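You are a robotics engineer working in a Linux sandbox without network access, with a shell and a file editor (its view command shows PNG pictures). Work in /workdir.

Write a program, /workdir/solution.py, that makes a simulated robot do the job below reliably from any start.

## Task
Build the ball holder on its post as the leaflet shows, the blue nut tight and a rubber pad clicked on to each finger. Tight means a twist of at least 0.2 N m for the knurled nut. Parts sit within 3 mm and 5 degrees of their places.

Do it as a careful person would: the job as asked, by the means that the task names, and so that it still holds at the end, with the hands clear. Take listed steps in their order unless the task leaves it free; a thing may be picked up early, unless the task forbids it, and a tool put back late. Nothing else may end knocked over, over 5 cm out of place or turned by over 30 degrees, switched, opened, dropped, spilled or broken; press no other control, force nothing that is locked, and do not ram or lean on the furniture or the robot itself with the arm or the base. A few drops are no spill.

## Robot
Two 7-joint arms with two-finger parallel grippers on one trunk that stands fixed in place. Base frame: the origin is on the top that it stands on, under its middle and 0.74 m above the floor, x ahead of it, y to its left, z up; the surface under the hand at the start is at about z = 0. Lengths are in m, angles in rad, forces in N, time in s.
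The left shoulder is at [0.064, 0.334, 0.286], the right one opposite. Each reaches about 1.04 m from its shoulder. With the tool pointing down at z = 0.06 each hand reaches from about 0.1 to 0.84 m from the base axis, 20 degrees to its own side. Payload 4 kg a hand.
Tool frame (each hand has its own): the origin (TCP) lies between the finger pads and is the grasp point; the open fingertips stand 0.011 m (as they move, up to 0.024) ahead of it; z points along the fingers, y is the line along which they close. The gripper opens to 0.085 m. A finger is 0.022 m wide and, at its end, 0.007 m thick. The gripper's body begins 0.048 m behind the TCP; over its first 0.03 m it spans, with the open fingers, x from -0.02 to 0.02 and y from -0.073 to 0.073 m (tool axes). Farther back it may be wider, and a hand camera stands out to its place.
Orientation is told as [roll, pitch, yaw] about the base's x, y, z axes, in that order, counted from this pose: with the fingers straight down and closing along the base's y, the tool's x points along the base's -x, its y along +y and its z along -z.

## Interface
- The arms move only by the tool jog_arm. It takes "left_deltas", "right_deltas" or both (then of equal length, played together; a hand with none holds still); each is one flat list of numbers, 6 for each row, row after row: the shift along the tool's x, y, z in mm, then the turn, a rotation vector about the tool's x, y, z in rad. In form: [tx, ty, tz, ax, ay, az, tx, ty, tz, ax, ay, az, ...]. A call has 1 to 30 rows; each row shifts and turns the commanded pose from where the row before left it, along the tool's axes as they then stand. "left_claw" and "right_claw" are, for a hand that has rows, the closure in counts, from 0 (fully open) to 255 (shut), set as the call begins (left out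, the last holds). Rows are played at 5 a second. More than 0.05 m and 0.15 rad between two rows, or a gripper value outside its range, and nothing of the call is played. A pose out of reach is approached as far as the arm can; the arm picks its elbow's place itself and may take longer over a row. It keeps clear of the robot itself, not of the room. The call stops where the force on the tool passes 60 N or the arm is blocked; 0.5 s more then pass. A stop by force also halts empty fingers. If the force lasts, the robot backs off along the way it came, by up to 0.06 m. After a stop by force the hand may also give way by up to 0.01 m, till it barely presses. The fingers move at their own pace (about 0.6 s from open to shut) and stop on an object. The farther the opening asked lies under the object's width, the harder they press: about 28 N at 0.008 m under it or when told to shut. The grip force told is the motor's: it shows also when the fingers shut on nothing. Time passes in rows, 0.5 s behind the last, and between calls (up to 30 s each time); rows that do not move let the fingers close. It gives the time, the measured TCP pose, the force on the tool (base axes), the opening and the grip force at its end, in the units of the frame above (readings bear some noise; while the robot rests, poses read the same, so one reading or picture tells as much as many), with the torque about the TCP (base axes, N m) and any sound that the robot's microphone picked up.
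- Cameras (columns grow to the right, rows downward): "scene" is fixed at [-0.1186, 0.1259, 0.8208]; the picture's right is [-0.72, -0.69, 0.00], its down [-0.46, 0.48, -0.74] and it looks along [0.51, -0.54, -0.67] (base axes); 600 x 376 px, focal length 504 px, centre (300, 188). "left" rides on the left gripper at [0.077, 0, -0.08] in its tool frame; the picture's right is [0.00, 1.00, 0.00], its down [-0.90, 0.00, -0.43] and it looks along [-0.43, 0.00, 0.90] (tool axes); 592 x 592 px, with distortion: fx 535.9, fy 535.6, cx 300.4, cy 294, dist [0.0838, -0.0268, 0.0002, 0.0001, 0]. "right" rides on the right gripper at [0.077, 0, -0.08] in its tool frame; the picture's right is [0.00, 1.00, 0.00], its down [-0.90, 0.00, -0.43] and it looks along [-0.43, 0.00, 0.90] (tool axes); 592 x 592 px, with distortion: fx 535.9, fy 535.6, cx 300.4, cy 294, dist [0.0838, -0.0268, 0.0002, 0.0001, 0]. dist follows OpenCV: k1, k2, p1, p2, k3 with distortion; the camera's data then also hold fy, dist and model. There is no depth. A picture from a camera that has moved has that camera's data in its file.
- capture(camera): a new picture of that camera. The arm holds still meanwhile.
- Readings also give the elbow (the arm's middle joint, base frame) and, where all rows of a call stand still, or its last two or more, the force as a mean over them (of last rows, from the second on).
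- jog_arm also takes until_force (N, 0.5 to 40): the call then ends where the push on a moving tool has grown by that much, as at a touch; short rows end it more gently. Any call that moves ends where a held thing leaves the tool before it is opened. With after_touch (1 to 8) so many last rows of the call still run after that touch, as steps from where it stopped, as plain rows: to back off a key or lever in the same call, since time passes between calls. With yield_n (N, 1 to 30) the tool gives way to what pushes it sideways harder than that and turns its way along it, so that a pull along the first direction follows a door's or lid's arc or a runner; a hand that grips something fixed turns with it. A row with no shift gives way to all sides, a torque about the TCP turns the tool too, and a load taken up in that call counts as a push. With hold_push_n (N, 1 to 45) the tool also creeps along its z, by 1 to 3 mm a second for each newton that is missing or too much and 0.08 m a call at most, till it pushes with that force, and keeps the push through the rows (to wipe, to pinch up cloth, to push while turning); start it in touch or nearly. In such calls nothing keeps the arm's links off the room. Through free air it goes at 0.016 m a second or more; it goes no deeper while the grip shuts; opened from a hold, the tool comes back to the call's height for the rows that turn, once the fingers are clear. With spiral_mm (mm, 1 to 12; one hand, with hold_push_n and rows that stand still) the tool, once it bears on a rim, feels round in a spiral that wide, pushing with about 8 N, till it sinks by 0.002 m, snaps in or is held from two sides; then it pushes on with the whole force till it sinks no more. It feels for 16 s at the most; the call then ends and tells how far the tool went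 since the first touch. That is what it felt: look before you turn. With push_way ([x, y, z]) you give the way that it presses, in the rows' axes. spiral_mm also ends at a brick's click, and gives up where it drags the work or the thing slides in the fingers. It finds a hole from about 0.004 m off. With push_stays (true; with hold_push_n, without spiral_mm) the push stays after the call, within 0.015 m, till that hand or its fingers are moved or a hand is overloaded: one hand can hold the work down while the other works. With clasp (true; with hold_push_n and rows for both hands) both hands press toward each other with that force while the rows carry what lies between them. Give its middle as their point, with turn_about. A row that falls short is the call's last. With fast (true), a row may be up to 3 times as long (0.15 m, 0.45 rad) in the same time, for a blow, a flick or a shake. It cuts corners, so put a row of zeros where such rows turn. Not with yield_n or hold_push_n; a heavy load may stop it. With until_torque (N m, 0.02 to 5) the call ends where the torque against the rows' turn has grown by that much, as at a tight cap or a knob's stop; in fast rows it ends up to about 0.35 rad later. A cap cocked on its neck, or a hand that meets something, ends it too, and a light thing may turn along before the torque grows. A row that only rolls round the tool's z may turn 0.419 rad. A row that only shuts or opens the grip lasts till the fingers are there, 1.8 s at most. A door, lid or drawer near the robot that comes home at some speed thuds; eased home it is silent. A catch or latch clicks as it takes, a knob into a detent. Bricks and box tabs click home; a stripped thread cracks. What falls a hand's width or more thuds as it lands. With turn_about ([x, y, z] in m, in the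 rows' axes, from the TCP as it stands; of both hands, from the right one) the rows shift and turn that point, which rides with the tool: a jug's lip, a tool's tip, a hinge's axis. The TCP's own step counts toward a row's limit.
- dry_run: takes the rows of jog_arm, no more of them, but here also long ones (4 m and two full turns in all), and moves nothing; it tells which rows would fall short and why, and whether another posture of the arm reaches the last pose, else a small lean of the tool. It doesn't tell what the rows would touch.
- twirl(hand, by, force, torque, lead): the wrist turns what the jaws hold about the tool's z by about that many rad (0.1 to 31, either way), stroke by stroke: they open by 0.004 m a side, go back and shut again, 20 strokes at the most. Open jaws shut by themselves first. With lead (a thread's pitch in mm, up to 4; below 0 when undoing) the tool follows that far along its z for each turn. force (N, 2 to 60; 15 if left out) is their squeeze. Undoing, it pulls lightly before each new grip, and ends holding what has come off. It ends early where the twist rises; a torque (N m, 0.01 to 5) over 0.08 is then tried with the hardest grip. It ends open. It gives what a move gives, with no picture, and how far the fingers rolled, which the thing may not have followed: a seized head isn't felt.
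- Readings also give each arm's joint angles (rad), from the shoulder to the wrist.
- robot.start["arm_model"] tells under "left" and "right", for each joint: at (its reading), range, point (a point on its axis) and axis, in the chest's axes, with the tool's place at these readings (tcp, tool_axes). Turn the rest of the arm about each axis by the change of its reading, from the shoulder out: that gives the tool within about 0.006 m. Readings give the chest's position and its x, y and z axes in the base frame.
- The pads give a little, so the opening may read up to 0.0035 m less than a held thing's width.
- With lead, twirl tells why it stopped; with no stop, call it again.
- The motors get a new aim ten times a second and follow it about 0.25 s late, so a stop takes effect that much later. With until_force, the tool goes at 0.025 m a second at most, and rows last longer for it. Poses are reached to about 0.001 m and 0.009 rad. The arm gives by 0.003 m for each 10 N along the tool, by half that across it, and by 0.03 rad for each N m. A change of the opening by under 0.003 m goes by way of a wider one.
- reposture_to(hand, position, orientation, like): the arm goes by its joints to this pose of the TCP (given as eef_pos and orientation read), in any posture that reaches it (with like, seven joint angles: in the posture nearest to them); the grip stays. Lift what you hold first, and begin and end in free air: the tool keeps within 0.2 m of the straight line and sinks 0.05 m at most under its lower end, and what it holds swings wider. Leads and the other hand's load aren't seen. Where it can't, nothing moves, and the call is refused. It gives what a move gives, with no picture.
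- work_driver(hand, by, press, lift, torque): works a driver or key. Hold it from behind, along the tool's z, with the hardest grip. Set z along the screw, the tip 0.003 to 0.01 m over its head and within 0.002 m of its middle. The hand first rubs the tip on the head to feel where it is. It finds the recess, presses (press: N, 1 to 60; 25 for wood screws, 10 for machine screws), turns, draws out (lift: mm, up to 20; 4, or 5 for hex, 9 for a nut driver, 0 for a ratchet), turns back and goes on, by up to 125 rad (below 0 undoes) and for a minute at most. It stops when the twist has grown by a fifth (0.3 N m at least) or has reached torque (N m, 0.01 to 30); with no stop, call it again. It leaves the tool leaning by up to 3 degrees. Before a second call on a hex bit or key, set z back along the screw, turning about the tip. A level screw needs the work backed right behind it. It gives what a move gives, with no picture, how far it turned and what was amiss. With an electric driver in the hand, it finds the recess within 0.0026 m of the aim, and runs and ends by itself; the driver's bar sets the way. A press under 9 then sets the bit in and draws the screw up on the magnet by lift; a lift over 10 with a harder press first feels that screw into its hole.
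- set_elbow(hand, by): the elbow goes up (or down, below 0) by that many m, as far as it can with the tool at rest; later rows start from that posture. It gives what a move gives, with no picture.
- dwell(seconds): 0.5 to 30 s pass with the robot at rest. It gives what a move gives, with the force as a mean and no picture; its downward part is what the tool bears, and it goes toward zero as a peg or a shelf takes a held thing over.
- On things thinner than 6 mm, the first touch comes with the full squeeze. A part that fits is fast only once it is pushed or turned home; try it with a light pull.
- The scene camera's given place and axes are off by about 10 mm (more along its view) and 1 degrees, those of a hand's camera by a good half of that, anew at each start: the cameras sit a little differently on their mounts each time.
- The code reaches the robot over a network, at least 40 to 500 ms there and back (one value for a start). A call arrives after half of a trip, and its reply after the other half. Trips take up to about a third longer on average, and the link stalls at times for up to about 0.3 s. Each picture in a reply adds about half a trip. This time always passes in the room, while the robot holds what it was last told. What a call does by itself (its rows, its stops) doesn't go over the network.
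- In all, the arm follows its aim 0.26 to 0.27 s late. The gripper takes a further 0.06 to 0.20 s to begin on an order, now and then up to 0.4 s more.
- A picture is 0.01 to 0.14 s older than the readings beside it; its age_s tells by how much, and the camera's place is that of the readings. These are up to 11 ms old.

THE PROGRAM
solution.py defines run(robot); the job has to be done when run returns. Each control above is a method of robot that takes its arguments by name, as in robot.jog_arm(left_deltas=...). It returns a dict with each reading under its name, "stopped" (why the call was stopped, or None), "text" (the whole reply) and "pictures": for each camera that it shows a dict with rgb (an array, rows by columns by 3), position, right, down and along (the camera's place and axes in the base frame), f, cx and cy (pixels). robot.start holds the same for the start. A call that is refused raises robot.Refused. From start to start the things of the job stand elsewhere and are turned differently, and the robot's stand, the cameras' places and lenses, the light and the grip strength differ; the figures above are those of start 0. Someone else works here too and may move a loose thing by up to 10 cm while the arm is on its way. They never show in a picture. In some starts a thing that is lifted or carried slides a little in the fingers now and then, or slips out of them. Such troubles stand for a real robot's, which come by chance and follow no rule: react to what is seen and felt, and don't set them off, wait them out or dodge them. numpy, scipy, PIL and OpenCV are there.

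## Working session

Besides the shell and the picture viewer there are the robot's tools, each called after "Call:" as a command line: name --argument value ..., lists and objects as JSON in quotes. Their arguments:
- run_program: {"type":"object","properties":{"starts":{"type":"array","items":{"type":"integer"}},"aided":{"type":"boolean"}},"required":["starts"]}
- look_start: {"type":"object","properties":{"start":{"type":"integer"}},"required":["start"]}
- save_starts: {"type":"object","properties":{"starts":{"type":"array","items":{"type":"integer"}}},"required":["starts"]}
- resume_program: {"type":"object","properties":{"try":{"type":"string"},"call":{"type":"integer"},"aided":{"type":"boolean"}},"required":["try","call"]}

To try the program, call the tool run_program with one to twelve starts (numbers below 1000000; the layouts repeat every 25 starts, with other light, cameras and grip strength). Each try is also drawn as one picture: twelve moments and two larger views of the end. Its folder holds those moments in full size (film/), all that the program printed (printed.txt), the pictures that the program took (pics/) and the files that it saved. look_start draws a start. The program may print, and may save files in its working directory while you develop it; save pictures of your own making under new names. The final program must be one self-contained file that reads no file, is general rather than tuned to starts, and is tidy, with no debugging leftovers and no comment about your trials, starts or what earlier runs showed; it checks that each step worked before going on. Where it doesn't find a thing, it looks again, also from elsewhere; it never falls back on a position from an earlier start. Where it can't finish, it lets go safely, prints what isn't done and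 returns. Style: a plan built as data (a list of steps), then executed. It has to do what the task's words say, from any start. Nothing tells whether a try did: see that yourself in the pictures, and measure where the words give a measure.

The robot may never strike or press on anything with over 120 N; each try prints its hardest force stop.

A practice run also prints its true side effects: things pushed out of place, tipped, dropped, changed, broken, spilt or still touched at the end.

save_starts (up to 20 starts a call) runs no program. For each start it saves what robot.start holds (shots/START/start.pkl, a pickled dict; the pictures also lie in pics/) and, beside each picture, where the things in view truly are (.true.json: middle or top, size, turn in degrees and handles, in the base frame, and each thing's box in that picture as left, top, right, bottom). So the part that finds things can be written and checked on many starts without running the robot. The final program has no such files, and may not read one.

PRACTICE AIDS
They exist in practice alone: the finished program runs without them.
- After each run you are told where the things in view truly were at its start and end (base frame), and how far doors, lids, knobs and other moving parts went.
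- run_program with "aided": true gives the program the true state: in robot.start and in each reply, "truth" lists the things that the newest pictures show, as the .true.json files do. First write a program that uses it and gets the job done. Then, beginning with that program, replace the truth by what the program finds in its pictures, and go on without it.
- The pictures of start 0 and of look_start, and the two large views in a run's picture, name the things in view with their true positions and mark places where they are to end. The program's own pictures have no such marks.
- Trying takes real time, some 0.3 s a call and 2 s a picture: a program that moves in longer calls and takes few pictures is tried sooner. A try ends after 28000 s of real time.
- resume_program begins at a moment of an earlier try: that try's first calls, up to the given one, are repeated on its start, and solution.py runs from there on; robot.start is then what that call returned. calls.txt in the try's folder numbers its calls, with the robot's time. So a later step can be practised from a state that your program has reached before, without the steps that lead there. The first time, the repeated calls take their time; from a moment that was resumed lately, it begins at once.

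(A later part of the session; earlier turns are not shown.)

```bash
cd /workdir && wc -l src/*.py && cat build.py && cat dev.py
```

```text
  143 src/a_geometry.py
  105 src/b_arm.py
  196 src/c_parts.py
  214 src/d_vision.py
  287 src/e_hand.py
  327 src/f_cell.py
  357 src/g_handling.py
  226 src/h_steps.py
   76 src/z_plan.py
 1931 total
"""build.py dev [extra.py] | final"""
import glob,sys,re
s=''.join(open(f).read() for f in sorted(glob.glob('/workdir/src/*.py')))
if sys.argv[1]=='dev':
    for f in sys.argv[2:]: s+='\n\n'+open(f).read()
    s+=open('/workdir/dev.py').read()
else:
    s=''.join(l for l in s.splitlines(True) if not(l.strip().startswith('log(') or l.rstrip().endswith('# dev')))
compile(s,'solution.py','exec'); open('/workdir/solution.py','w').write(s); print(len(s.splitlines()),'lines')


# ---- dev only
import os, time, pickle, traceback
np.set_printoptions(precision=2, suppress=True, linewidth=200)
DEV = dict(calls=0, clock=0, views=[], last=None, t0=time.time())
def _fmt(a):
    if isinstance(a, (float, np.floating)): return '%.2f' % a
    if isinstance(a, (tuple, list)): return '(' + ', '.join(map(_fmt, a)) + ')'
    return str(a)
def log(*a):
    with open('log.txt', 'a') as f: f.write('[%d %.0f] ' % (DEV['calls'], DEV['clock']) + ' '.join(map(_fmt, a)) + '\n')
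def record(hand, view):
    r = DEV['last']; p = {k: v for k, v in r['pictures'][hand.side].items() if k != 'rgb'}
    with open('views.pkl', 'ab') as f:
        pickle.dump(dict(call=DEV['calls'], side=hand.side, pic=p, tool=hand.tool, mount=hand.mount, opening=hand.opening, mat=hand.mat,
                         truth=r.get('truth'), hold=hand.hold if hand.load else None, load=hand.load.kind.name if hand.load else None,
                         things=[(t.kind.name, t.pose, t.is_fitted) for t in hand.cell.things]), f)
def err(thing):
    t = DEV.get('truth') or []; t = t['things'] if isinstance(t, dict) else t
    pose = thing.pose; name = thing.kind.name
    c = carry(pose, [[31.85, 0, 17.5] if thing.kind is FINGER else [0, 0, points_of(thing.kind)[:, 2].max() / 2]])[0]
    t = [x for x in t if name in x['name'] and 'centre' in x]
    if not t: return 'E-'
    T = min(t, key=lambda x: norm(np.array(x['centre']) * 1000 - c))
    return 'E%s' % np.round(np.r_[c - np.array(T['centre']) * 1000, wrapped(yaw_of(pose) - T['yaw'] * DEG) / DEG if thing.kind in (FINGER, HUB) else 0, tilt_of(pose) / DEG - T['tilt']], 1)
def snapshot(cell, name):
    for_hand = lambda h: dict(mount=h.mount, rest=h.rest, mat=h.mat, load=h.load and cell.things.index(h.load), hold=h.hold, held_width=h.held_width, grips=getattr(h, 'grips', None) and tuple(h.grips))
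    state = dict(things=[dict(t.__dict__, kind=t.kind.name) for t in cell.things], hands=[for_hand(h) for h in cell.hands],
                 active=cell.hands.index(cell.active), workers=[cell.hands.index(h) for h in cell.workers], calls=DEV['calls'], name=name,
                 readings={k: v for k, v in cell.readings.items() if k != 'pictures'})
    pickle.dump(state, open('state_%d.pkl' % DEV['calls'], 'wb')); log('== snapshot', name)
def restore(robot, path):
    state = pickle.load(open(path, 'rb')); own = robot.start
    robot.start = pickle.load(open('/workdir/shots/0/start.pkl', 'rb')); cell = Cell(robot)
    cell.readings = own if 'left_eef_pos' in own else state['readings']
    for d in state['things']:
        t = Thing(None, None); t.__dict__.update(d); t.kind = KINDS.get(d['kind'], LEAFLET); cell.things.append(t)
    for h, d in zip(cell.hands, state['hands']):
        h.__dict__.update(d); h.load = None if d['load'] is None else cell.things[d['load']]
        if d.get('grips'): h.grips = Grips(*d['grips'])
    cell.active = cell.hands[state['active']]; cell.workers = [cell.hands[i] for i in state['workers']]; DEV['calls'] = state['calls']
    return cell, state['name']
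class Proxy:
    def __init__(s, r): s._r = r; s.start = r.start; s.Refused = r.Refused
    def __getattr__(s, name):
        f = getattr(s._r, name)
        def call(**k):
            DEV['calls'] += 1
            try: r = f(**k)
            except s.Refused as e:
                q = DEV['last'] and DEV['last'].get(k.get('hand', 'left') + '_joint angles')
                log('REFUSED', name, k.get('hand'), np.array(k.get('like', 0)), 'from', q, e); DEV['calls'] -= 1; raise
            DEV['last'] = r; DEV['truth'] = r.get('truth') or DEV.get('truth'); DEV['clock'] = r.get('clock', DEV['clock'])
            with open('trace.txt', 'a') as o:
                h = k.get('hand') or k.get('camera') or ('left' if 'left_deltas' in k else 'right')
                kk = {a: (np.reshape(b, (-1, 6)).sum(0).round(2).tolist() + [len(b) // 6] if a.endswith('deltas') else np.round(b, 3).tolist() if isinstance(b, list) else b) for a, b in k.items() if a not in ('like', 'hand')}
                o.write('[%d %.1f] %s %s' % (DEV['calls'], DEV['clock'], name, kk))
                if h + '_eef_pos' in r:
                    o.write(' -> %s w%.1f F%s M%s' % (np.array(r[h + '_eef_pos']) * 1000, r[h + '_width'] * 1000, r.get(h + '_mean force', r[h + '_wrist_force']), r[h + '_moment']))
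                    if 'like' in k: o.write(' dq%.2f' % np.abs(np.array(k['like']) - r[h + '_joint angles']).max())
                    o.write(' ' + ' | '.join(l for l in r['text'].split('\n') if l and not l.startswith(('left_', 'right_', 'chest', 'clock', 'truth')))[:400])
                o.write('\n')
            return r
        return call
_run = run
def run(robot):
    c0 = time.process_time()
    try: _run(Proxy(robot))
    except Exception:
        log(traceback.format_exc()); print(traceback.format_exc()[-600:])
    print('t', DEV['clock'], 'cpu %.0f' % (time.process_time() - c0), 'calls', DEV['calls'])
```

```bash
cd /workdir && cat src/a_geometry.py src/b_arm.py src/c_parts.py
```

```text
"""Builds the ball holder on its post, as its leaflet shows.

The hand cameras are calibrated on the post's plate, and every part is found by
fitting its outline to the pictures. Grips and arm postures are planned so that a
part can go from where it lies straight to its seat; where it can't, it is first
laid down in a handier way. Each part is felt into its seat and then seen to sit
there. PLAN, at the end of the file, lists the steps.

Lengths are in mm, angles in rad, and poses are 4 x 4 matrices.
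"""
import heapq
from collections import Counter, namedtuple
from contextlib import suppress
from functools import lru_cache, partial
from itertools import chain, islice

import cv2
import numpy as np
from scipy.ndimage import gaussian_filter1d
from scipy.optimize import least_squares
from scipy.spatial.distance import cdist
from scipy.spatial.transform import Rotation

PI = np.pi
DEG = PI / 180


class Setback(Exception):
    """Something did not go as planned; the step may be tried again."""


# ---------------------------------------------------------------- geometry

def shift(x, y, z):
    x, y, z = np.broadcast_arrays(x, y, z)
    pose = np.tile(np.eye(4), x.shape + (1, 1))
    pose[..., 0, 3], pose[..., 1, 3], pose[..., 2, 3] = x, y, z
    return pose


def turn(axis, angle):
    i, j = (axis + 1) % 3, (axis + 2) % 3
    pose = np.tile(np.eye(4), np.shape(angle) + (1, 1))
    pose[..., i, i] = pose[..., j, j] = np.cos(angle)
    pose[..., j, i], pose[..., i, j] = np.sin(angle), -np.sin(angle)
    return pose


def rx(angle):
    return turn(0, angle)


def ry(angle):
    return turn(1, angle)


def rz(angle):
    return turn(2, angle)


def nudge(step):
    """The pose for a shift and a rotation vector."""
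    pose = shift(*step[:3])
    pose[:3, :3] = Rotation.from_rotvec(step[3:6]).as_matrix()
    return pose


def step_of(pose):
    return np.r_[pose[:3, 3], Rotation.from_matrix(pose[:3, :3]).as_rotvec()]


def inv(pose):
    return np.linalg.inv(pose)


def carry(pose, points):
    """Points given in a frame, in the frame that its pose is given in."""
    return np.asarray(points, float) @ pose[..., :3, :3].swapaxes(-1, -2) + pose[..., None, :3, 3]


def at(pose):
    return pose[..., :3, 3]


def norm(vectors):
    return np.linalg.norm(vectors, axis=-1)


def apart(a, b):
    return norm(at(a) - at(b))


def yaw_of(pose):
    return np.arctan2(pose[1, 0], pose[0, 0])


def tilt_of(pose):
    return np.arccos(np.clip(pose[2, 2], -1, 1))


def wrapped(angle):
    return (angle + PI) % (2 * PI) - PI


def levelled(pose, z):
    return shift(*at(pose)[:2], z) @ rz(yaw_of(pose))


def raised(pose, height):
    return shift(0, 0, height) @ pose


def backed(pose, length):
    return pose @ shift(0, 0, -length)


def grid(*axes):
    return [a.ravel() for a in np.meshgrid(*axes, indexing="ij")]


def angles(count):
    return np.arange(count) * 2 * PI / count


def ring(radius, z, count=36, phase=0.0):
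    a = phase + angles(count)
    return np.c_[radius * np.cos(a), radius * np.sin(a), np.full(count, z)]


def lathe(*profile):
    return np.vstack([ring(radius, z) for radius, z in profile])


def rect(x0, x1, y0, y1, z):
    return np.array([[x0, y0, z], [x1, y0, z], [x1, y1, z], [x0, y1, z]], float)


def block(x0, x1, y0, y1, z0, z1):
    return np.vstack([rect(x0, x1, y0, y1, z0), rect(x0, x1, y0, y1, z1)])


DOWN = ry(PI)


# ---------------------------------------------------------------- the arms

# The first joint is kept from swinging the arm behind the robot.
JOINT_LOW = np.array([-2.5, -2.19, -3.05, 0.25, -3.05, -2.04, -3.05])
JOINT_HIGH = np.array([1.65, 2.19, 3.05, 2.56, 3.05, 2.04, 3.05])
ARM_TWISTS = np.array([0, -0.35, 0.35, -0.7, 0.7, -1.05, 1.05])
WRIST_TO_TCP = 309.4
FULL_OPENING = 85.0
BODY_BALLS = np.array(
    [[0, 0, -80, 32], [80, 0, -97, 23], [55, 0, -115, 24], [52, 22, -165, 30], [52, -22, -165, 30]]
    + [[*point, 16] for point in ring(38, -99, 8)] + [[0, 0, z, 54] for z in range(-135, -311, -35)], float)


def tip_reach(opening):
    """How far the fingertips stand ahead of the TCP at an opening."""
    return np.sqrt(57.15 ** 2 - (opening / 2 - 5.1) ** 2) - 32.5


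def jaw_balls(opening):
    """Balls (x, y, z, radius) that fill the gripper's two fingers."""
    y, tip = opening / 2, tip_reach(opening)
    balls = [(x, y + out, tip - 1, 1) for x in (-10, 0, 10) for out in (1, 6)]
    balls += [(x, y + 3.7, tip - back, 3.7) for x in (-7.5, 7.5) for back in (5, 12, 19, 27)]
    balls += [(x, y + out, tip - back, r) for x in (-4, 4)
              for out, back, r in ((9, 10, 3.3), (9.5, 16, 4.5), (11, 25, 7), (13, 36, 10), (18, 49, 14))]
    balls += [(0, y / 2 + 34, -52, 17), (0, 53, -73, 16), (0, y / 2 + 4, -52, 19)]
    balls = np.array(balls, float)
    return np.vstack([balls, balls * [1, -1, 1, 1]])


def jaw_blocks(opening):
    """Blocks that cover what the fingers hide from the hand's camera."""
    y, tip = opening / 2, tip_reach(opening)
    blocks = np.array([block(-11, 11, y + 0.3, y + 7, tip - 38, tip - 0.5),
                       block(-14, 14, y + 4, y + 14, tip - 60, tip - 18),
                       block(-18, 18, y + 4, 70, tip - 75, tip - 40)])
    return np.vstack([blocks, blocks * [1, -1, 1]])


def carry_balls(pose, balls):
    centres = carry(pose, balls[:, :3])
    return np.concatenate([centres, np.broadcast_to(balls[:, 3:], centres.shape[:-1] + (1,))], -1)


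class Arm:
    """Kinematics of one arm; the left one is the mirror image of the right one."""

    def __init__(self, side):
        self.sign = 1 if side == "right" else -1
        self.shoulder = np.array([60, -330 * self.sign, 285.5])
        self.upper = np.array([0, -11.8 * self.sign, 420.9])
        self.fore = np.array([0, 13.1 * self.sign, 314.3])

    def frames(self, q):
        """The frames at the elbow, the wrist and the TCP."""
        s, q = self.sign, np.moveaxis(q, -1, 0)
        elbow = shift(*self.shoulder) @ rz(s * q[0]) @ ry(q[1]) @ shift(*self.upper)
        wrist = elbow @ rz(-s * q[2]) @ ry(q[3]) @ shift(*self.fore)
        return elbow, wrist, wrist @ rz(-s * q[4]) @ ry(q[5]) @ rz(PI - s * q[6]) @ shift(0, 0, WRIST_TO_TCP)

    def tool(self, q):
        return self.frames(q)[2]

    def link_balls(self, q):
        """Balls along the upper arm (6) and the forearm (5)."""
        elbow, wrist, _ = (at(frame)[..., None, :] for frame in self.frames(q))
        upper = self.shoulder + (elbow - self.shoulder) * np.linspace(1 / 6, 1, 6)[:, None]
        fore = elbow + (wrist - elbow) * np.linspace(0.17, 0.83, 5)[:, None]
        centres = np.concatenate([upper, fore], -2)
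        return np.concatenate([centres, np.full(centres.shape[:-1] + (1,), 58.0)], -1)

    def solve(self, poses, twists=ARM_TWISTS):
        """Joint angles for each pose, upper arm twist and wrist flip; NaN where there are none."""
        s, poses = self.sign, poses[..., None, :, :]
        reach = at(backed(poses, WRIST_TO_TCP)) - self.shoulder
        (_, a, upper), (_, b, fore) = self.upper, self.fore
        along, across = upper * fore, -a * fore * np.sin(s * twists)
        need = (norm(reach) ** 2 - a * a - b * b - upper ** 2 - fore ** 2) / 2 - a * b * np.cos(twists)
        with np.errstate(invalid="ignore"):
            bend = np.arctan2(across, along) + np.arccos(need / np.hypot(along, across))
            twist = np.broadcast_to(twists, bend.shape)
            limb = at(shift(*self.upper) @ rz(-s * twist) @ ry(bend) @ shift(*self.fore))
            out = np.sqrt(limb[..., 0] ** 2 + limb[..., 2] ** 2 - reach[..., 2] ** 2)
        lean = np.arctan2(out, reach[..., 2]) - np.arctan2(limb[..., 0], limb[..., 2])
        swing = np.arctan2(reach[..., 1], reach[..., 0]) - np.arctan2(limb[..., 1], out)
        rest = (rz(swing) @ ry(lean) @ rz(-s * twist) @ ry(bend)).swapaxes(-1, -2) @ poses
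        postures = []
        for flip in (1, -1):
            roll = np.arctan2(flip * rest[..., 1, 2], flip * rest[..., 0, 2])
            pitch = flip * np.arccos(np.clip(rest[..., 2, 2], -1, 1))
            spin = np.arctan2(flip * rest[..., 2, 1], -flip * rest[..., 2, 0])
            postures.append(np.stack([s * swing, lean, twist, bend, -s * roll, pitch, s * (PI - spin)], -1))
        return wrapped(np.concatenate(postures, -2))


def slack(q):
    """How far the joints are from the nearest end of their ranges."""
    return np.nan_to_num(np.minimum(q - JOINT_LOW, JOINT_HIGH - q).min(-1), nan=-1)


def effort(q0, q1):
    change = np.abs(q1 - q0)
    return change.max(-1) + 0.15 * change.sum(-1)



# ---------------------------------------------------------------- the parts

# A piece is a convex body, the rim of a face or the rim of a hole. Its cue is the
# mix of red, green and blue that rises outward across its edge.
BODY, FACE, HOLE = range(3)
Piece = namedtuple("Piece", "points cue role", defaults=(BODY,))
# A solid is a box or an upright drum in its own frame, to be kept clear of.
Solid = namedtuple("Solid", "pose half radius")
# Tones are the ranges of green, blue and brightness, counted from the mat's.
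Kind = namedtuple("Kind", "name pieces solids tones height rests")

DARK, BRIGHT, GREY = (0.33, 0.33, 0.33), (-0.7, 0.3, -0.6), (-1.5, 3, -1.5)
ORANGE, BLUE = (-1, 0, 1), (0, 1, -1)


def slab(x0, x1, y0, y1, z0, z1, frame=np.eye(4)):
    middle = shift((x0 + x1) / 2, (y0 + y1) / 2, (z0 + z1) / 2)
    return Solid(frame @ middle, np.array([x1 - x0, y1 - y0, z1 - z0]) / 2, 0)


def drum(radius, z0, z1, frame=np.eye(4)):
    return Solid(frame @ shift(0, 0, (z0 + z1) / 2), np.array([0, 0, (z1 - z0) / 2]), radius)


def hole(points):
    return Piece(points, DARK, HOLE)


def tumbles(points, *tilts):
    """The rest poses of a round part: upright, on its head, and at these tilts toward twelve sides."""
    yaw, tilt = np.c_[[0, 0], [0, PI], grid(angles(12), tilts)]
    poses = rz(yaw) @ ry(tilt) @ shift(0, 0, -points[:, 2].max() / 2)
    return raised(poses, -carry(poses, points)[..., 2].min(-1))


COLLAR_TOP, HEX_TOP, STUD_TOP = 34.0, 58.0, 90.0
POST = Kind(
    "post",
    [Piece(np.vstack([block(-49.5, 49.5, -49.5, 49.5, 0, 8), block(-50, 50, -50, 50, 0.5, 7.5)]), GREY),
     Piece(lathe((16, 8), (16, COLLAR_TOP)), None), Piece(lathe((8, COLLAR_TOP), (8, HEX_TOP)), None),
     Piece(lathe((4.2, HEX_TOP), (4.2, STUD_TOP)), None)],
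    [slab(-50, 50, -50, 50, 0, 8.3), drum(16, 0, COLLAR_TOP), drum(7.5, 0, HEX_TOP), drum(4, 0, STUD_TOP)]
    + [drum(4.5, 0, 12, shift(*screw)) for screw in rect(-42, 42, -42, 42, 0)],
    [(-0.5, -0.07), (0.02, 0.6), (-1.8, 0.3)], 8, rz(np.arange(-2, 3) * 0.15))

HUB_HEIGHT = 26.0
SOCKETS = rz(angles(6)) @ shift(20.5, 0, HUB_HEIGHT)
HUB = Kind(
    "hub",
    [Piece(lathe((28, 0), (29, 1), (29, 25), (28, HUB_HEIGHT)), GREY), hole(ring(7.75, HUB_HEIGHT, 6, PI / 6))]
    + [hole(carry(socket, rect(-4.88, 4.88, -5.38, 5.38, 0))) for socket in SOCKETS],
    [drum(29, 0, HUB_HEIGHT)],
    [(-0.4, -0.06), (-0.3, 0.25), (-0.7, 0.35)], 20, rz(angles(24)[:4]))

STAND_HEIGHT = 22.0
STAND_HOLES = shift(-20, np.array([-46, 0, 46]), STAND_HEIGHT)
STAND = Kind(
    "finger stand",
    [Piece(block(-35, 35, -68, 68, 0, STAND_HEIGHT), GREY)]
    + [hole(carry(place, rect(-5.2, 5.2, -5.8, 5.8, 0))) for place in STAND_HOLES],
    [slab(-35, 35, -68, 68, 0, STAND_HEIGHT)],
    [(-0.4, -0.06), (-0.45, 0.15), (0.1, 2)], 18, rz(angles(36)))

# A holder finger's origin is where its tenon meets its heel, with x toward its knob.
TENON_LENGTH, HEEL_HEIGHT = 19.1, 6.85
PEG, PEG_LENGTH = shift(60, 0, 45.1), 9.05
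SPINDLE = shift(12, 0, 4.6) @ ry(56.6 * DEG)
SPINDLE_PROFILE = list(zip((3.3, 4.8, 5.45, 6.5, 7.95, 9.15, 9.95, 10.37, 10.2, 9.68, 8.55, 7.55, 7),
                           (0, 6, 12, 18, 23, 28, 32, 36, 40, 44, 48, 52, 56)))
BELLY, TENON = SPINDLE @ shift(0, 0, 37), shift(0, 0, -9)
BELLY_RADIUS, BELLY_WIDTH = 10.6, 20.6
# Until the disc clamps it, a finger leans outward in its socket.
SAG = shift(0.2, 0, 0.4) @ ry(1.8 * DEG)
FINGER = Kind(
    "holder finger",
    [Piece(points, DARK) for points in (
        np.vstack([block(-4.68, 4.68, -5.2, 5.2, 1.9 - TENON_LENGTH, HEEL_HEIGHT),
                   rect(-3.05, 3.05, -3.5, 3.5, -TENON_LENGTH)]),
        block(0, 14.7, -4.8, 4.8, 0, HEEL_HEIGHT),
        carry(PEG, lathe((4.95, -17.75), (8.36, -12.7), (8.36, -0.5), (7.85, 0))),
        carry(PEG, lathe((3.9, 0), (3.9, PEG_LENGTH - 1.5), (2.8, PEG_LENGTH))),
        carry(SPINDLE, lathe(*SPINDLE_PROFILE[:3])), carry(SPINDLE, lathe(*SPINDLE_PROFILE[2:4])),
        carry(SPINDLE, lathe(*SPINDLE_PROFILE[3:])))],
    [slab(-4.6, 4.6, -5.1, 5.1, -TENON_LENGTH, HEEL_HEIGHT), slab(0, 14.7, -4.8, 4.8, 0, HEEL_HEIGHT),
     drum(5.5, 4, 16, SPINDLE), drum(10, 20, 52, SPINDLE), drum(8.3, -16, 0, PEG), drum(3.9, 0, PEG_LENGTH, PEG)],
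    [(-0.5, -0.04), (-0.4, 0.2), (-4, -0.6)], 10,
    (rz(angles(24))[:, None] @ shift(0, 0, 10) @ ry(PI / 2) @ rz(angles(6) + PI / 2) @ shift(0, 0, -26)
     @ inv(SPINDLE)).reshape(-1, 4, 4))

DISC_HEIGHT, DISC_SEAT = 8.0, 67.7
DISC = Kind(
    "clamp disc",
    [Piece(lathe((23, 0), (23, DISC_HEIGHT)), None), Piece(ring(23, DISC_HEIGHT), BRIGHT, FACE),
     hole(ring(5.2, DISC_HEIGHT))],
    [drum(23, 0, DISC_HEIGHT)],
    [(-0.4, -0.05), (-0.35, 0.2), (-0.4, 1)], 7, rz(np.zeros(1)))

NUT_HEIGHT, NUT_SEAT = 15.0, DISC_SEAT + DISC_HEIGHT
NUT_HEAD, NUT_BOSS = lathe((13.6, 6), (13.6, NUT_HEIGHT)), lathe((7, 0), (7, 6))
NUT = Kind(
    "knurled nut",
    [Piece(NUT_HEAD, BLUE), Piece(NUT_BOSS, BLUE), hole(ring(4.35, NUT_HEIGHT)), hole(ring(4.35, 0))],
    [drum(13.5, 0, NUT_HEIGHT)],
    [(-0.9, -0.1), (0.35, 3), (-1.6, 1)], 12, tumbles(np.vstack([NUT_HEAD, NUT_BOSS]), PI / 2, 42.3 * DEG))

PAD_HEIGHT = 17.4
PAD_CAP = lathe((9.7, 0), (10.4, 1), (10.4, 11), (10, 13), (8.95, 15), (6.3, 16.5), (3, PAD_HEIGHT))
PAD = Kind(
    "rubber pad",
    [Piece(PAD_CAP, ORANGE), hole(ring(4.9, 0))],
    [drum(10.5, 0, PAD_HEIGHT)],
    [(-0.35, 0.3), (-4, -0.6), (-1.6, 1)], 10, tumbles(PAD_CAP, PI / 2))

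# The leaflet leans back from its foot, which lies along its y axis.
LEAFLET_FACE = ry(27 * DEG)
LEAFLET = Kind(
    "leaflet", [Piece(carry(LEAFLET_FACE, block(0, 3, -210, 210, 0, 298)), GREY)],
    [slab(0, 160, -218, 218, 0, 308, ry(25 * DEG))], STAND.tones, 0, None)

# The workplace around the post: back wall, side wall, bins and the next station.
SURROUNDINGS = [slab(450, 600, -900, 1400, 0, 1200), slab(-500, 600, -800, -585, 0, 1200),
                slab(207, 450, 250, 700, 0, 130), slab(-300, 450, 450, 1000, 0, 90), slab(270, 450, 600, 1100, 0, 280)]
ANY_LEAFLET = [slab(215, 450, -330, 290, 0, 275), slab(150, 215, -330, 290, 0, 130)]
BENCH_TOP = slab(-2000, 2000, -2000, 2000, -100, 0)
CAMERA_POLE = [drum(55, 0, 66), slab(-60, 76, -31, 31, 80, 111), drum(27, 0, 1000)]
ARM_COLUMN = [drum(50, 0, 200), drum(68, 200, 350)]


class Thing:
    """A part, where it was last seen, and whether it has been built in."""

    def __init__(self, kind, pose, is_fitted=False):
        self.kind, self.pose, self.is_fitted = kind, pose, is_fitted
        self.seen_from, self.times_moved = np.inf, 0

    @property
    def middle(self):
        return at(self.pose @ (BELLY if self.kind is FINGER else shift(0, 0, self.kind.height / 2)))

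    @property
    def solids(self):
        return placed(self.kind.solids, self.pose)


def shown_pieces(kind, toward_eye):
    """The numbers of the pieces that show from a side: the bodies, and the rims on the end that faces it."""
    return [number for number, piece in enumerate(kind.pieces)
            if piece.role == BODY or toward_eye[2] * (1 if piece.points[0, 2] else -1) > 0.2 * norm(toward_eye)]


def points_of(kind):
    return np.vstack([piece.points for piece in kind.pieces])


def grounded(kind, pose):
    """The pose lifted or lowered till the part touches the bench."""
    return raised(pose, -carry(pose, points_of(kind))[:, 2].min())


def balls_of(kind):
    """Small balls spread over a part, to test it against solids."""
    points = np.vstack([piece.points[::1 if len(piece.points) < 20 else 5] for piece in kind.pieces])
    return np.c_[points, np.zeros(len(points))]


def placed(solids, pose):
    return [solid._replace(pose=pose @ solid.pose) for solid in solids]


HORIZON = 40.0


def clearance(balls, solids):
    """For each set of balls, its distance from the solids, up to HORIZON."""
    flat = balls.reshape(-1, 4)
    centres, radii = flat[:, :3], flat[:, 3]
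    under = centres[:, 2] - radii
    least = np.full(len(flat), HORIZON)
    low, high = (centres - radii[:, None]).min(0) - HORIZON, (centres + radii[:, None]).max(0) + HORIZON
    for pose, half, radius in solids:
        extent = np.abs(pose[:3, :3]) @ (half + [radius, radius, 0])
        if (at(pose) + extent < low).any() or (at(pose) - extent > high).any():
            continue
        near = np.flatnonzero(under < pose[2, 3] + extent[2] + HORIZON)
        x, y, z = (np.abs((centres[near] - at(pose)) @ pose[:3, :3]) - half).T
        side = np.hypot(np.maximum(x, 0), np.maximum(y, 0)) + np.minimum(np.maximum(x, y), 0) - radius
        gap = np.hypot(np.maximum(side, 0), np.maximum(z, 0)) + np.minimum(np.maximum(side, z), 0)
        least[near] = np.minimum(least[near], gap - radii[near])
    return least.reshape(balls.shape[:-1]).min(-1)


def ball_clearance(balls, others):
    gaps = cdist(balls.reshape(-1, 4)[:, :3], others[:, :3]) - others[:, 3]
    return (gaps.min(1).reshape(balls.shape[:-1]) - balls[..., 3]).min(-1)
```

```bash
cd /workdir && cat src/d_vision.py
```

```text
# ---------------------------------------------------------------- pictures

TONE_MIX = np.array([[-0.5, 1, -0.5], [-1, 0, 1], [1 / 3, 1 / 3, 1 / 3]], np.float32)
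MAT_GREEN = 0.135
FLAT = (5, 5, 0, 0, 0, 0.2)

# Support is the share of the outline in view that lies on an edge; seen is the share in view.
Match = namedtuple("Match", "pose support seen")


def told_pose(picture):
    pose = shift(*(1000 * np.asarray(picture["position"])))
    pose[:3, :3] = Rotation.from_matrix(np.array([picture[k] for k in ("right", "down", "along")]).T).as_matrix()
    return pose


def sample(image, pixels):
    pixels = pixels.astype(np.float32)
    return cv2.remap(image, pixels[..., 0], pixels[..., 1], cv2.INTER_LINEAR, borderMode=cv2.BORDER_CONSTANT)


def paint(image, pixels, value):
    hull = cv2.convexHull(np.round(np.clip(pixels, -2000, 2000) * 8).astype(np.int32))
    cv2.fillConvexPoly(image, hull, float(value), shift=3)


class View:
    """One picture, the pose of its camera and the bodies that move with that camera."""

    def __init__(self, picture, pose, jaws=(), mat=None):
        self.pose, self.jaws = pose, jaws
        self.rgb = picture["rgb"].astype(np.float32)
        self.focal = np.array([picture["f"], picture.get("fy", picture["f"])])
        self.centre = np.array([picture["cx"], picture["cy"]])
        self.lens = picture.get("dist", np.zeros(5))
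        tone = np.log(cv2.GaussianBlur(self.rgb, (0, 0), 0.7) + 4) @ TONE_MIX.T
        lit = tone[::4, ::4][tone[::4, ::4, 2] > 3.5]
        green = np.percentile(lit[:, 0], 90) if mat is None else mat[0]
        on_mat = lit[np.abs(lit[:, 0] - green) < 0.04]
        self.mat = np.median(on_mat, 0) if mat is None or len(on_mat) > 500 else mat
        self.tone = tone - self.mat
        self.rgb[..., 1] *= np.exp(MAT_GREEN - self.mat[0])

    def pixels(self, points):
        """Where points in the camera's frame show; far outside for those that do not."""
        k1, k2, p1, p2, k3 = self.lens
        x, y = np.moveaxis(points[..., :2] / np.maximum(points[..., 2:], 1), -1, 0)
        r2 = np.minimum(x * x + y * y, 1)
        scale = 1 + r2 * (k1 + r2 * (k2 + r2 * k3) + 2 * (p1 * y + p2 * x) / np.maximum(r2, 1e-9))
        return np.stack([x * scale + p2 * r2, y * scale + p1 * r2], -1) * self.focal + self.centre

    def project(self, points):
        return self.pixels(carry(inv(self.pose), points))

    def holds(self, pixels, border=4):
        return ((pixels > border) & (pixels < np.array(self.rgb.shape[1::-1]) - 1 - border)).all(-1)

    def skyline(self, things=()):
        """For each pixel, the greatest height of the known bodies that show there."""
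        bodies = [carry(t.pose, piece.points) for t in things for piece in t.kind.pieces if piece.role == BODY]
        image = np.full(self.rgb.shape[:2], -99, np.float32)
        for points in sorted(bodies, key=lambda p: p[:, 2].max()):
            if carry(inv(self.pose), points)[:, 2].min() > 5:
                paint(image, self.project(points), points[:, 2].max())
        for points in self.jaws:
            paint(image, self.project(points), 999)
        return cv2.dilate(image, np.ones((5, 5), np.uint8))

    def likeness(self, kind):
        """1 where a pixel has the colour of that kind, else -1."""
        low, high = np.array(kind.tones, float).T
        return cv2.inRange(self.tone, low, high).astype(np.float32) / 127.5 - 1


def outline(view, kind, seen_as):
    """Points of a part's outline, their normals in the picture, and the pieces they lie on."""
    bodies = np.zeros(view.rgb.shape[:2], np.uint8)
    loops = []
    for number in shown_pieces(kind, at(inv(seen_as))):
        piece = kind.pieces[number]
        pixels = view.pixels(carry(seen_as, piece.points))
        order = cv2.convexHull(pixels.astype(np.float32), returnPoints=False).ravel()
        order = np.r_[order, order[0]]
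        if piece.role == BODY:
            paint(bodies, pixels, 1)
        if piece.cue:
            sides = np.diff(pixels[order], axis=0)
            loops.append((number, piece.points[order], sides, np.r_[0, np.cumsum(norm(sides) + 1e-9)]))
    spacing = max(2.0, sum(loop[3][-1] for loop in loops) / 330)
    points, normals, pieces = [], [], []
    if not loops:
        return np.zeros((0, 3)), np.zeros((0, 2)), np.zeros(0, int)
    for number, corners, sides, run in loops:
        stations = np.arange(spacing / 2, run[-1], spacing)
        side = sides[np.searchsorted(run, stations) - 1]
        points.append(np.stack([np.interp(stations, run, c) for c in corners.T], 1))
        normals.append(np.c_[side[:, 1], -side[:, 0]] / norm(side)[:, None])
        pieces.append(np.full(len(stations), number))
    points, normals, pieces = (np.concatenate(a) for a in (points, normals, pieces))
    beside = view.pixels(carry(seen_as, points)) + 2 * normals
    keep = np.array([piece.role != BODY for piece in kind.pieces])[pieces] | (sample(bodies, beside[None])[0] == 0)
    return points[keep], normals[keep], pieces[keep]


def find_edges(view, pixels, normals, cues, is_hole, reach):
    """How far along each normal the edge lies, and whether there is one."""
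    steps = np.arange(-reach - 2.5, reach + 2.6, 0.5)
    lines = pixels[:, None] + steps[:, None] * normals[:, None]
    aside = (normals[:, ::-1] * [1, -1])[:, None]

    colours = sum(sample(view.rgb, lines + k * aside) for k in (-1, 0, 1)) / 3
    strength, contrast = gaussian_filter1d(([np.log(colours + 6), colours] * cues[:, None]).sum(-1), 1.6, order=1) * 2
    strength[:, :5] = strength[:, -5:] = 0
    best = (strength * np.exp(-0.5 * (steps / reach) ** 2)).argmax(1)
    peaks = (strength >= np.roll(strength, 1, 1)) & (strength > np.roll(strength, -1, 1))
    peaks &= strength > 0.35 * strength.max(1, keepdims=True)
    best = np.clip(np.where(is_hole, len(steps) - 1 - peaks[:, ::-1].argmax(1), best), 4, len(steps) - 5)
    rows = np.arange(len(pixels))
    found = strength[rows, best] > 0.025
    for _ in range(3):
        best = best + contrast[rows[:, None], best[:, None] + [-1, 0, 1]].argmax(1) - 1
    before, peak, after = contrast[rows[:, None], best[:, None] + [-1, 0, 1]].T
    found &= (peak >= before) & (peak >= after)
    return steps[best] + 0.25 * (before - after) / np.minimum(before - 2 * peak + after, -1e-6), found


def fit_outlines(sights, spread, reaches):
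    """The numbers, expected within spread of 0, that lay each sight's outline on its edges.

    A sight is a view, its skyline, a kind, and a function from the numbers to
    the part's pose in the camera's frame.
    """
    probes = np.diag(np.asarray(spread, float))[np.flatnonzero(spread)]
    numbers, support, seen = np.zeros(len(probes)), 0.0, 0.0
    for reach in reaches:
        misses, slopes, total, in_view = [], [], 0, 0
        for view, skyline, kind, place in sights:
            poses = np.array([place((numbers + 0.01 * d) @ probes) for d in np.eye(len(probes) + 1)[:, 1:]])
            points, normals, pieces = outline(view, kind, poses[0])
            if not len(points):
                continue
            pixels = view.pixels(carry(poses, points))
            heights = carry(view.pose @ poses[0], points)[:, 2]
            shown = view.holds(pixels[0], 6) & (sample(skyline, pixels[:1])[0] < heights + 1.5)
            total, in_view = total + len(points), in_view + shown.sum()
            if shown.any():
                pixels, normals, owners = pixels[:, shown], normals[shown], [kind.pieces[n] for n in pieces[shown]]
                offsets, found = find_edges(view, pixels[0], normals, np.array([p.cue for p in owners]),
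                                            np.array([p.role == HOLE for p in owners]), reach)
                misses.append(offsets[found])
                slopes.append(((pixels[1:] - pixels[0]) * normals).sum(2).T[found] / 0.01)
        if sum(map(len, misses)) < 8:
            return numbers @ probes, 0.0, in_view / max(total, 1)
        misses, slopes, step = np.concatenate(misses), np.concatenate(slopes), np.zeros(len(probes))
        for softness in np.linspace(1, 0.25, 7) * reach:
            weighted = slopes.T / (1 + ((misses - slopes @ step) / softness) ** 2) * min(1, 6 / reach ** 2)
            step = np.linalg.solve(weighted @ slopes + np.eye(len(probes)), weighted @ misses - numbers)
        numbers = numbers + step
        support, seen = (np.abs(misses - slopes @ step) < 1.2).sum() / in_view, in_view / total
    return numbers @ probes, support, seen


def match(view, skyline, kind, pose, spread, frame=None, slop=3.0):
    """Fit a part from a pose that is within slop of the true one; spread is given in frame."""
    frame = shift(*Thing(kind, pose).middle) if frame is None else frame
    to_camera, in_frame = inv(view.pose) @ frame, inv(frame) @ pose
    reach = max(4.0, slop * view.focal[0] / apart(view.pose, frame))
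    reaches = np.round(np.r_[reach, np.geomspace(reach, 2.5, 4), 2.5] * 2) / 2
    step, support, seen = fit_outlines([(view, skyline, kind, lambda s: to_camera @ nudge(s) @ in_frame)],
                                       spread, reaches)
    return Match(frame @ nudge(step) @ in_frame, support, seen)


@lru_cache(None)
def templates(name, cell):
    """For each rest pose of a kind, its shape from above: positive inside, negative around."""
    kind = KINDS[name]
    size = int(norm(carry(kind.rests, points_of(kind))[..., :2]).max() / cell) + 6
    shapes = []
    for rest in kind.rests:
        inside = np.zeros((2 * size + 1, 2 * size + 1), np.float32)
        for piece in (kind.pieces[number] for number in shown_pieces(kind, rest[2, :3])):
            paint(inside, carry(rest, piece.points)[:, :2] / cell + size, 0.001 if piece.role == HOLE else 1)
        gap = cv2.distanceTransform((inside == 0).astype(np.uint8), cv2.DIST_L2, 3)
        around = ((gap > 1.5) & (gap < 4.5)).astype(np.float32)
        shapes.append((inside / inside.sum() - around / around.sum()) / 2)
    return shapes


def spot(view, skyline, kind, centre, span, least=0.45):
    """Places near centre that look like that kind: for each, the likeliest poses, best first."""
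    cell = np.ptp(points_of(kind)[:, 0]).clip(45, 100) / 25
    axis = np.arange(-span, span, cell)
    x, y = np.meshgrid(centre[0] + axis, centre[1] + axis)
    pixels = view.project(np.dstack([x, y, np.full(x.shape, kind.height)]))
    chart = sample(view.likeness(kind) * (skyline < kind.height + 1), pixels)
    if (chart > 0).sum() < 20:
        return []
    scores = np.array([cv2.filter2D(chart, -1, shape, borderType=cv2.BORDER_CONSTANT)
                       for shape in templates(kind.name, cell)])
    best, x, y, scores = scores.max(0).ravel(), x.ravel(), y.ravel(), scores.reshape(len(scores), -1)
    radius, places = np.ptp(points_of(kind)[:, 0]) * 0.45, []
    while best.max() > least and len(places) < 10:
        near = np.flatnonzero((np.hypot(x - x[best.argmax()], y - y[best.argmax()]) < radius) & (best > 0))
        peaks = near[scores[:, near].argmax(1)]
        ranked = np.argsort(-scores[np.arange(len(scores)), peaks])[:6]
        places.append([shift(x[peaks[n]], y[peaks[n]], 0) @ kind.rests[n] for n in ranked])
        best[near] = 0
    return places


KINDS = {kind.name: kind for kind in (POST, HUB, STAND, FINGER, DISC, NUT, PAD)}
```

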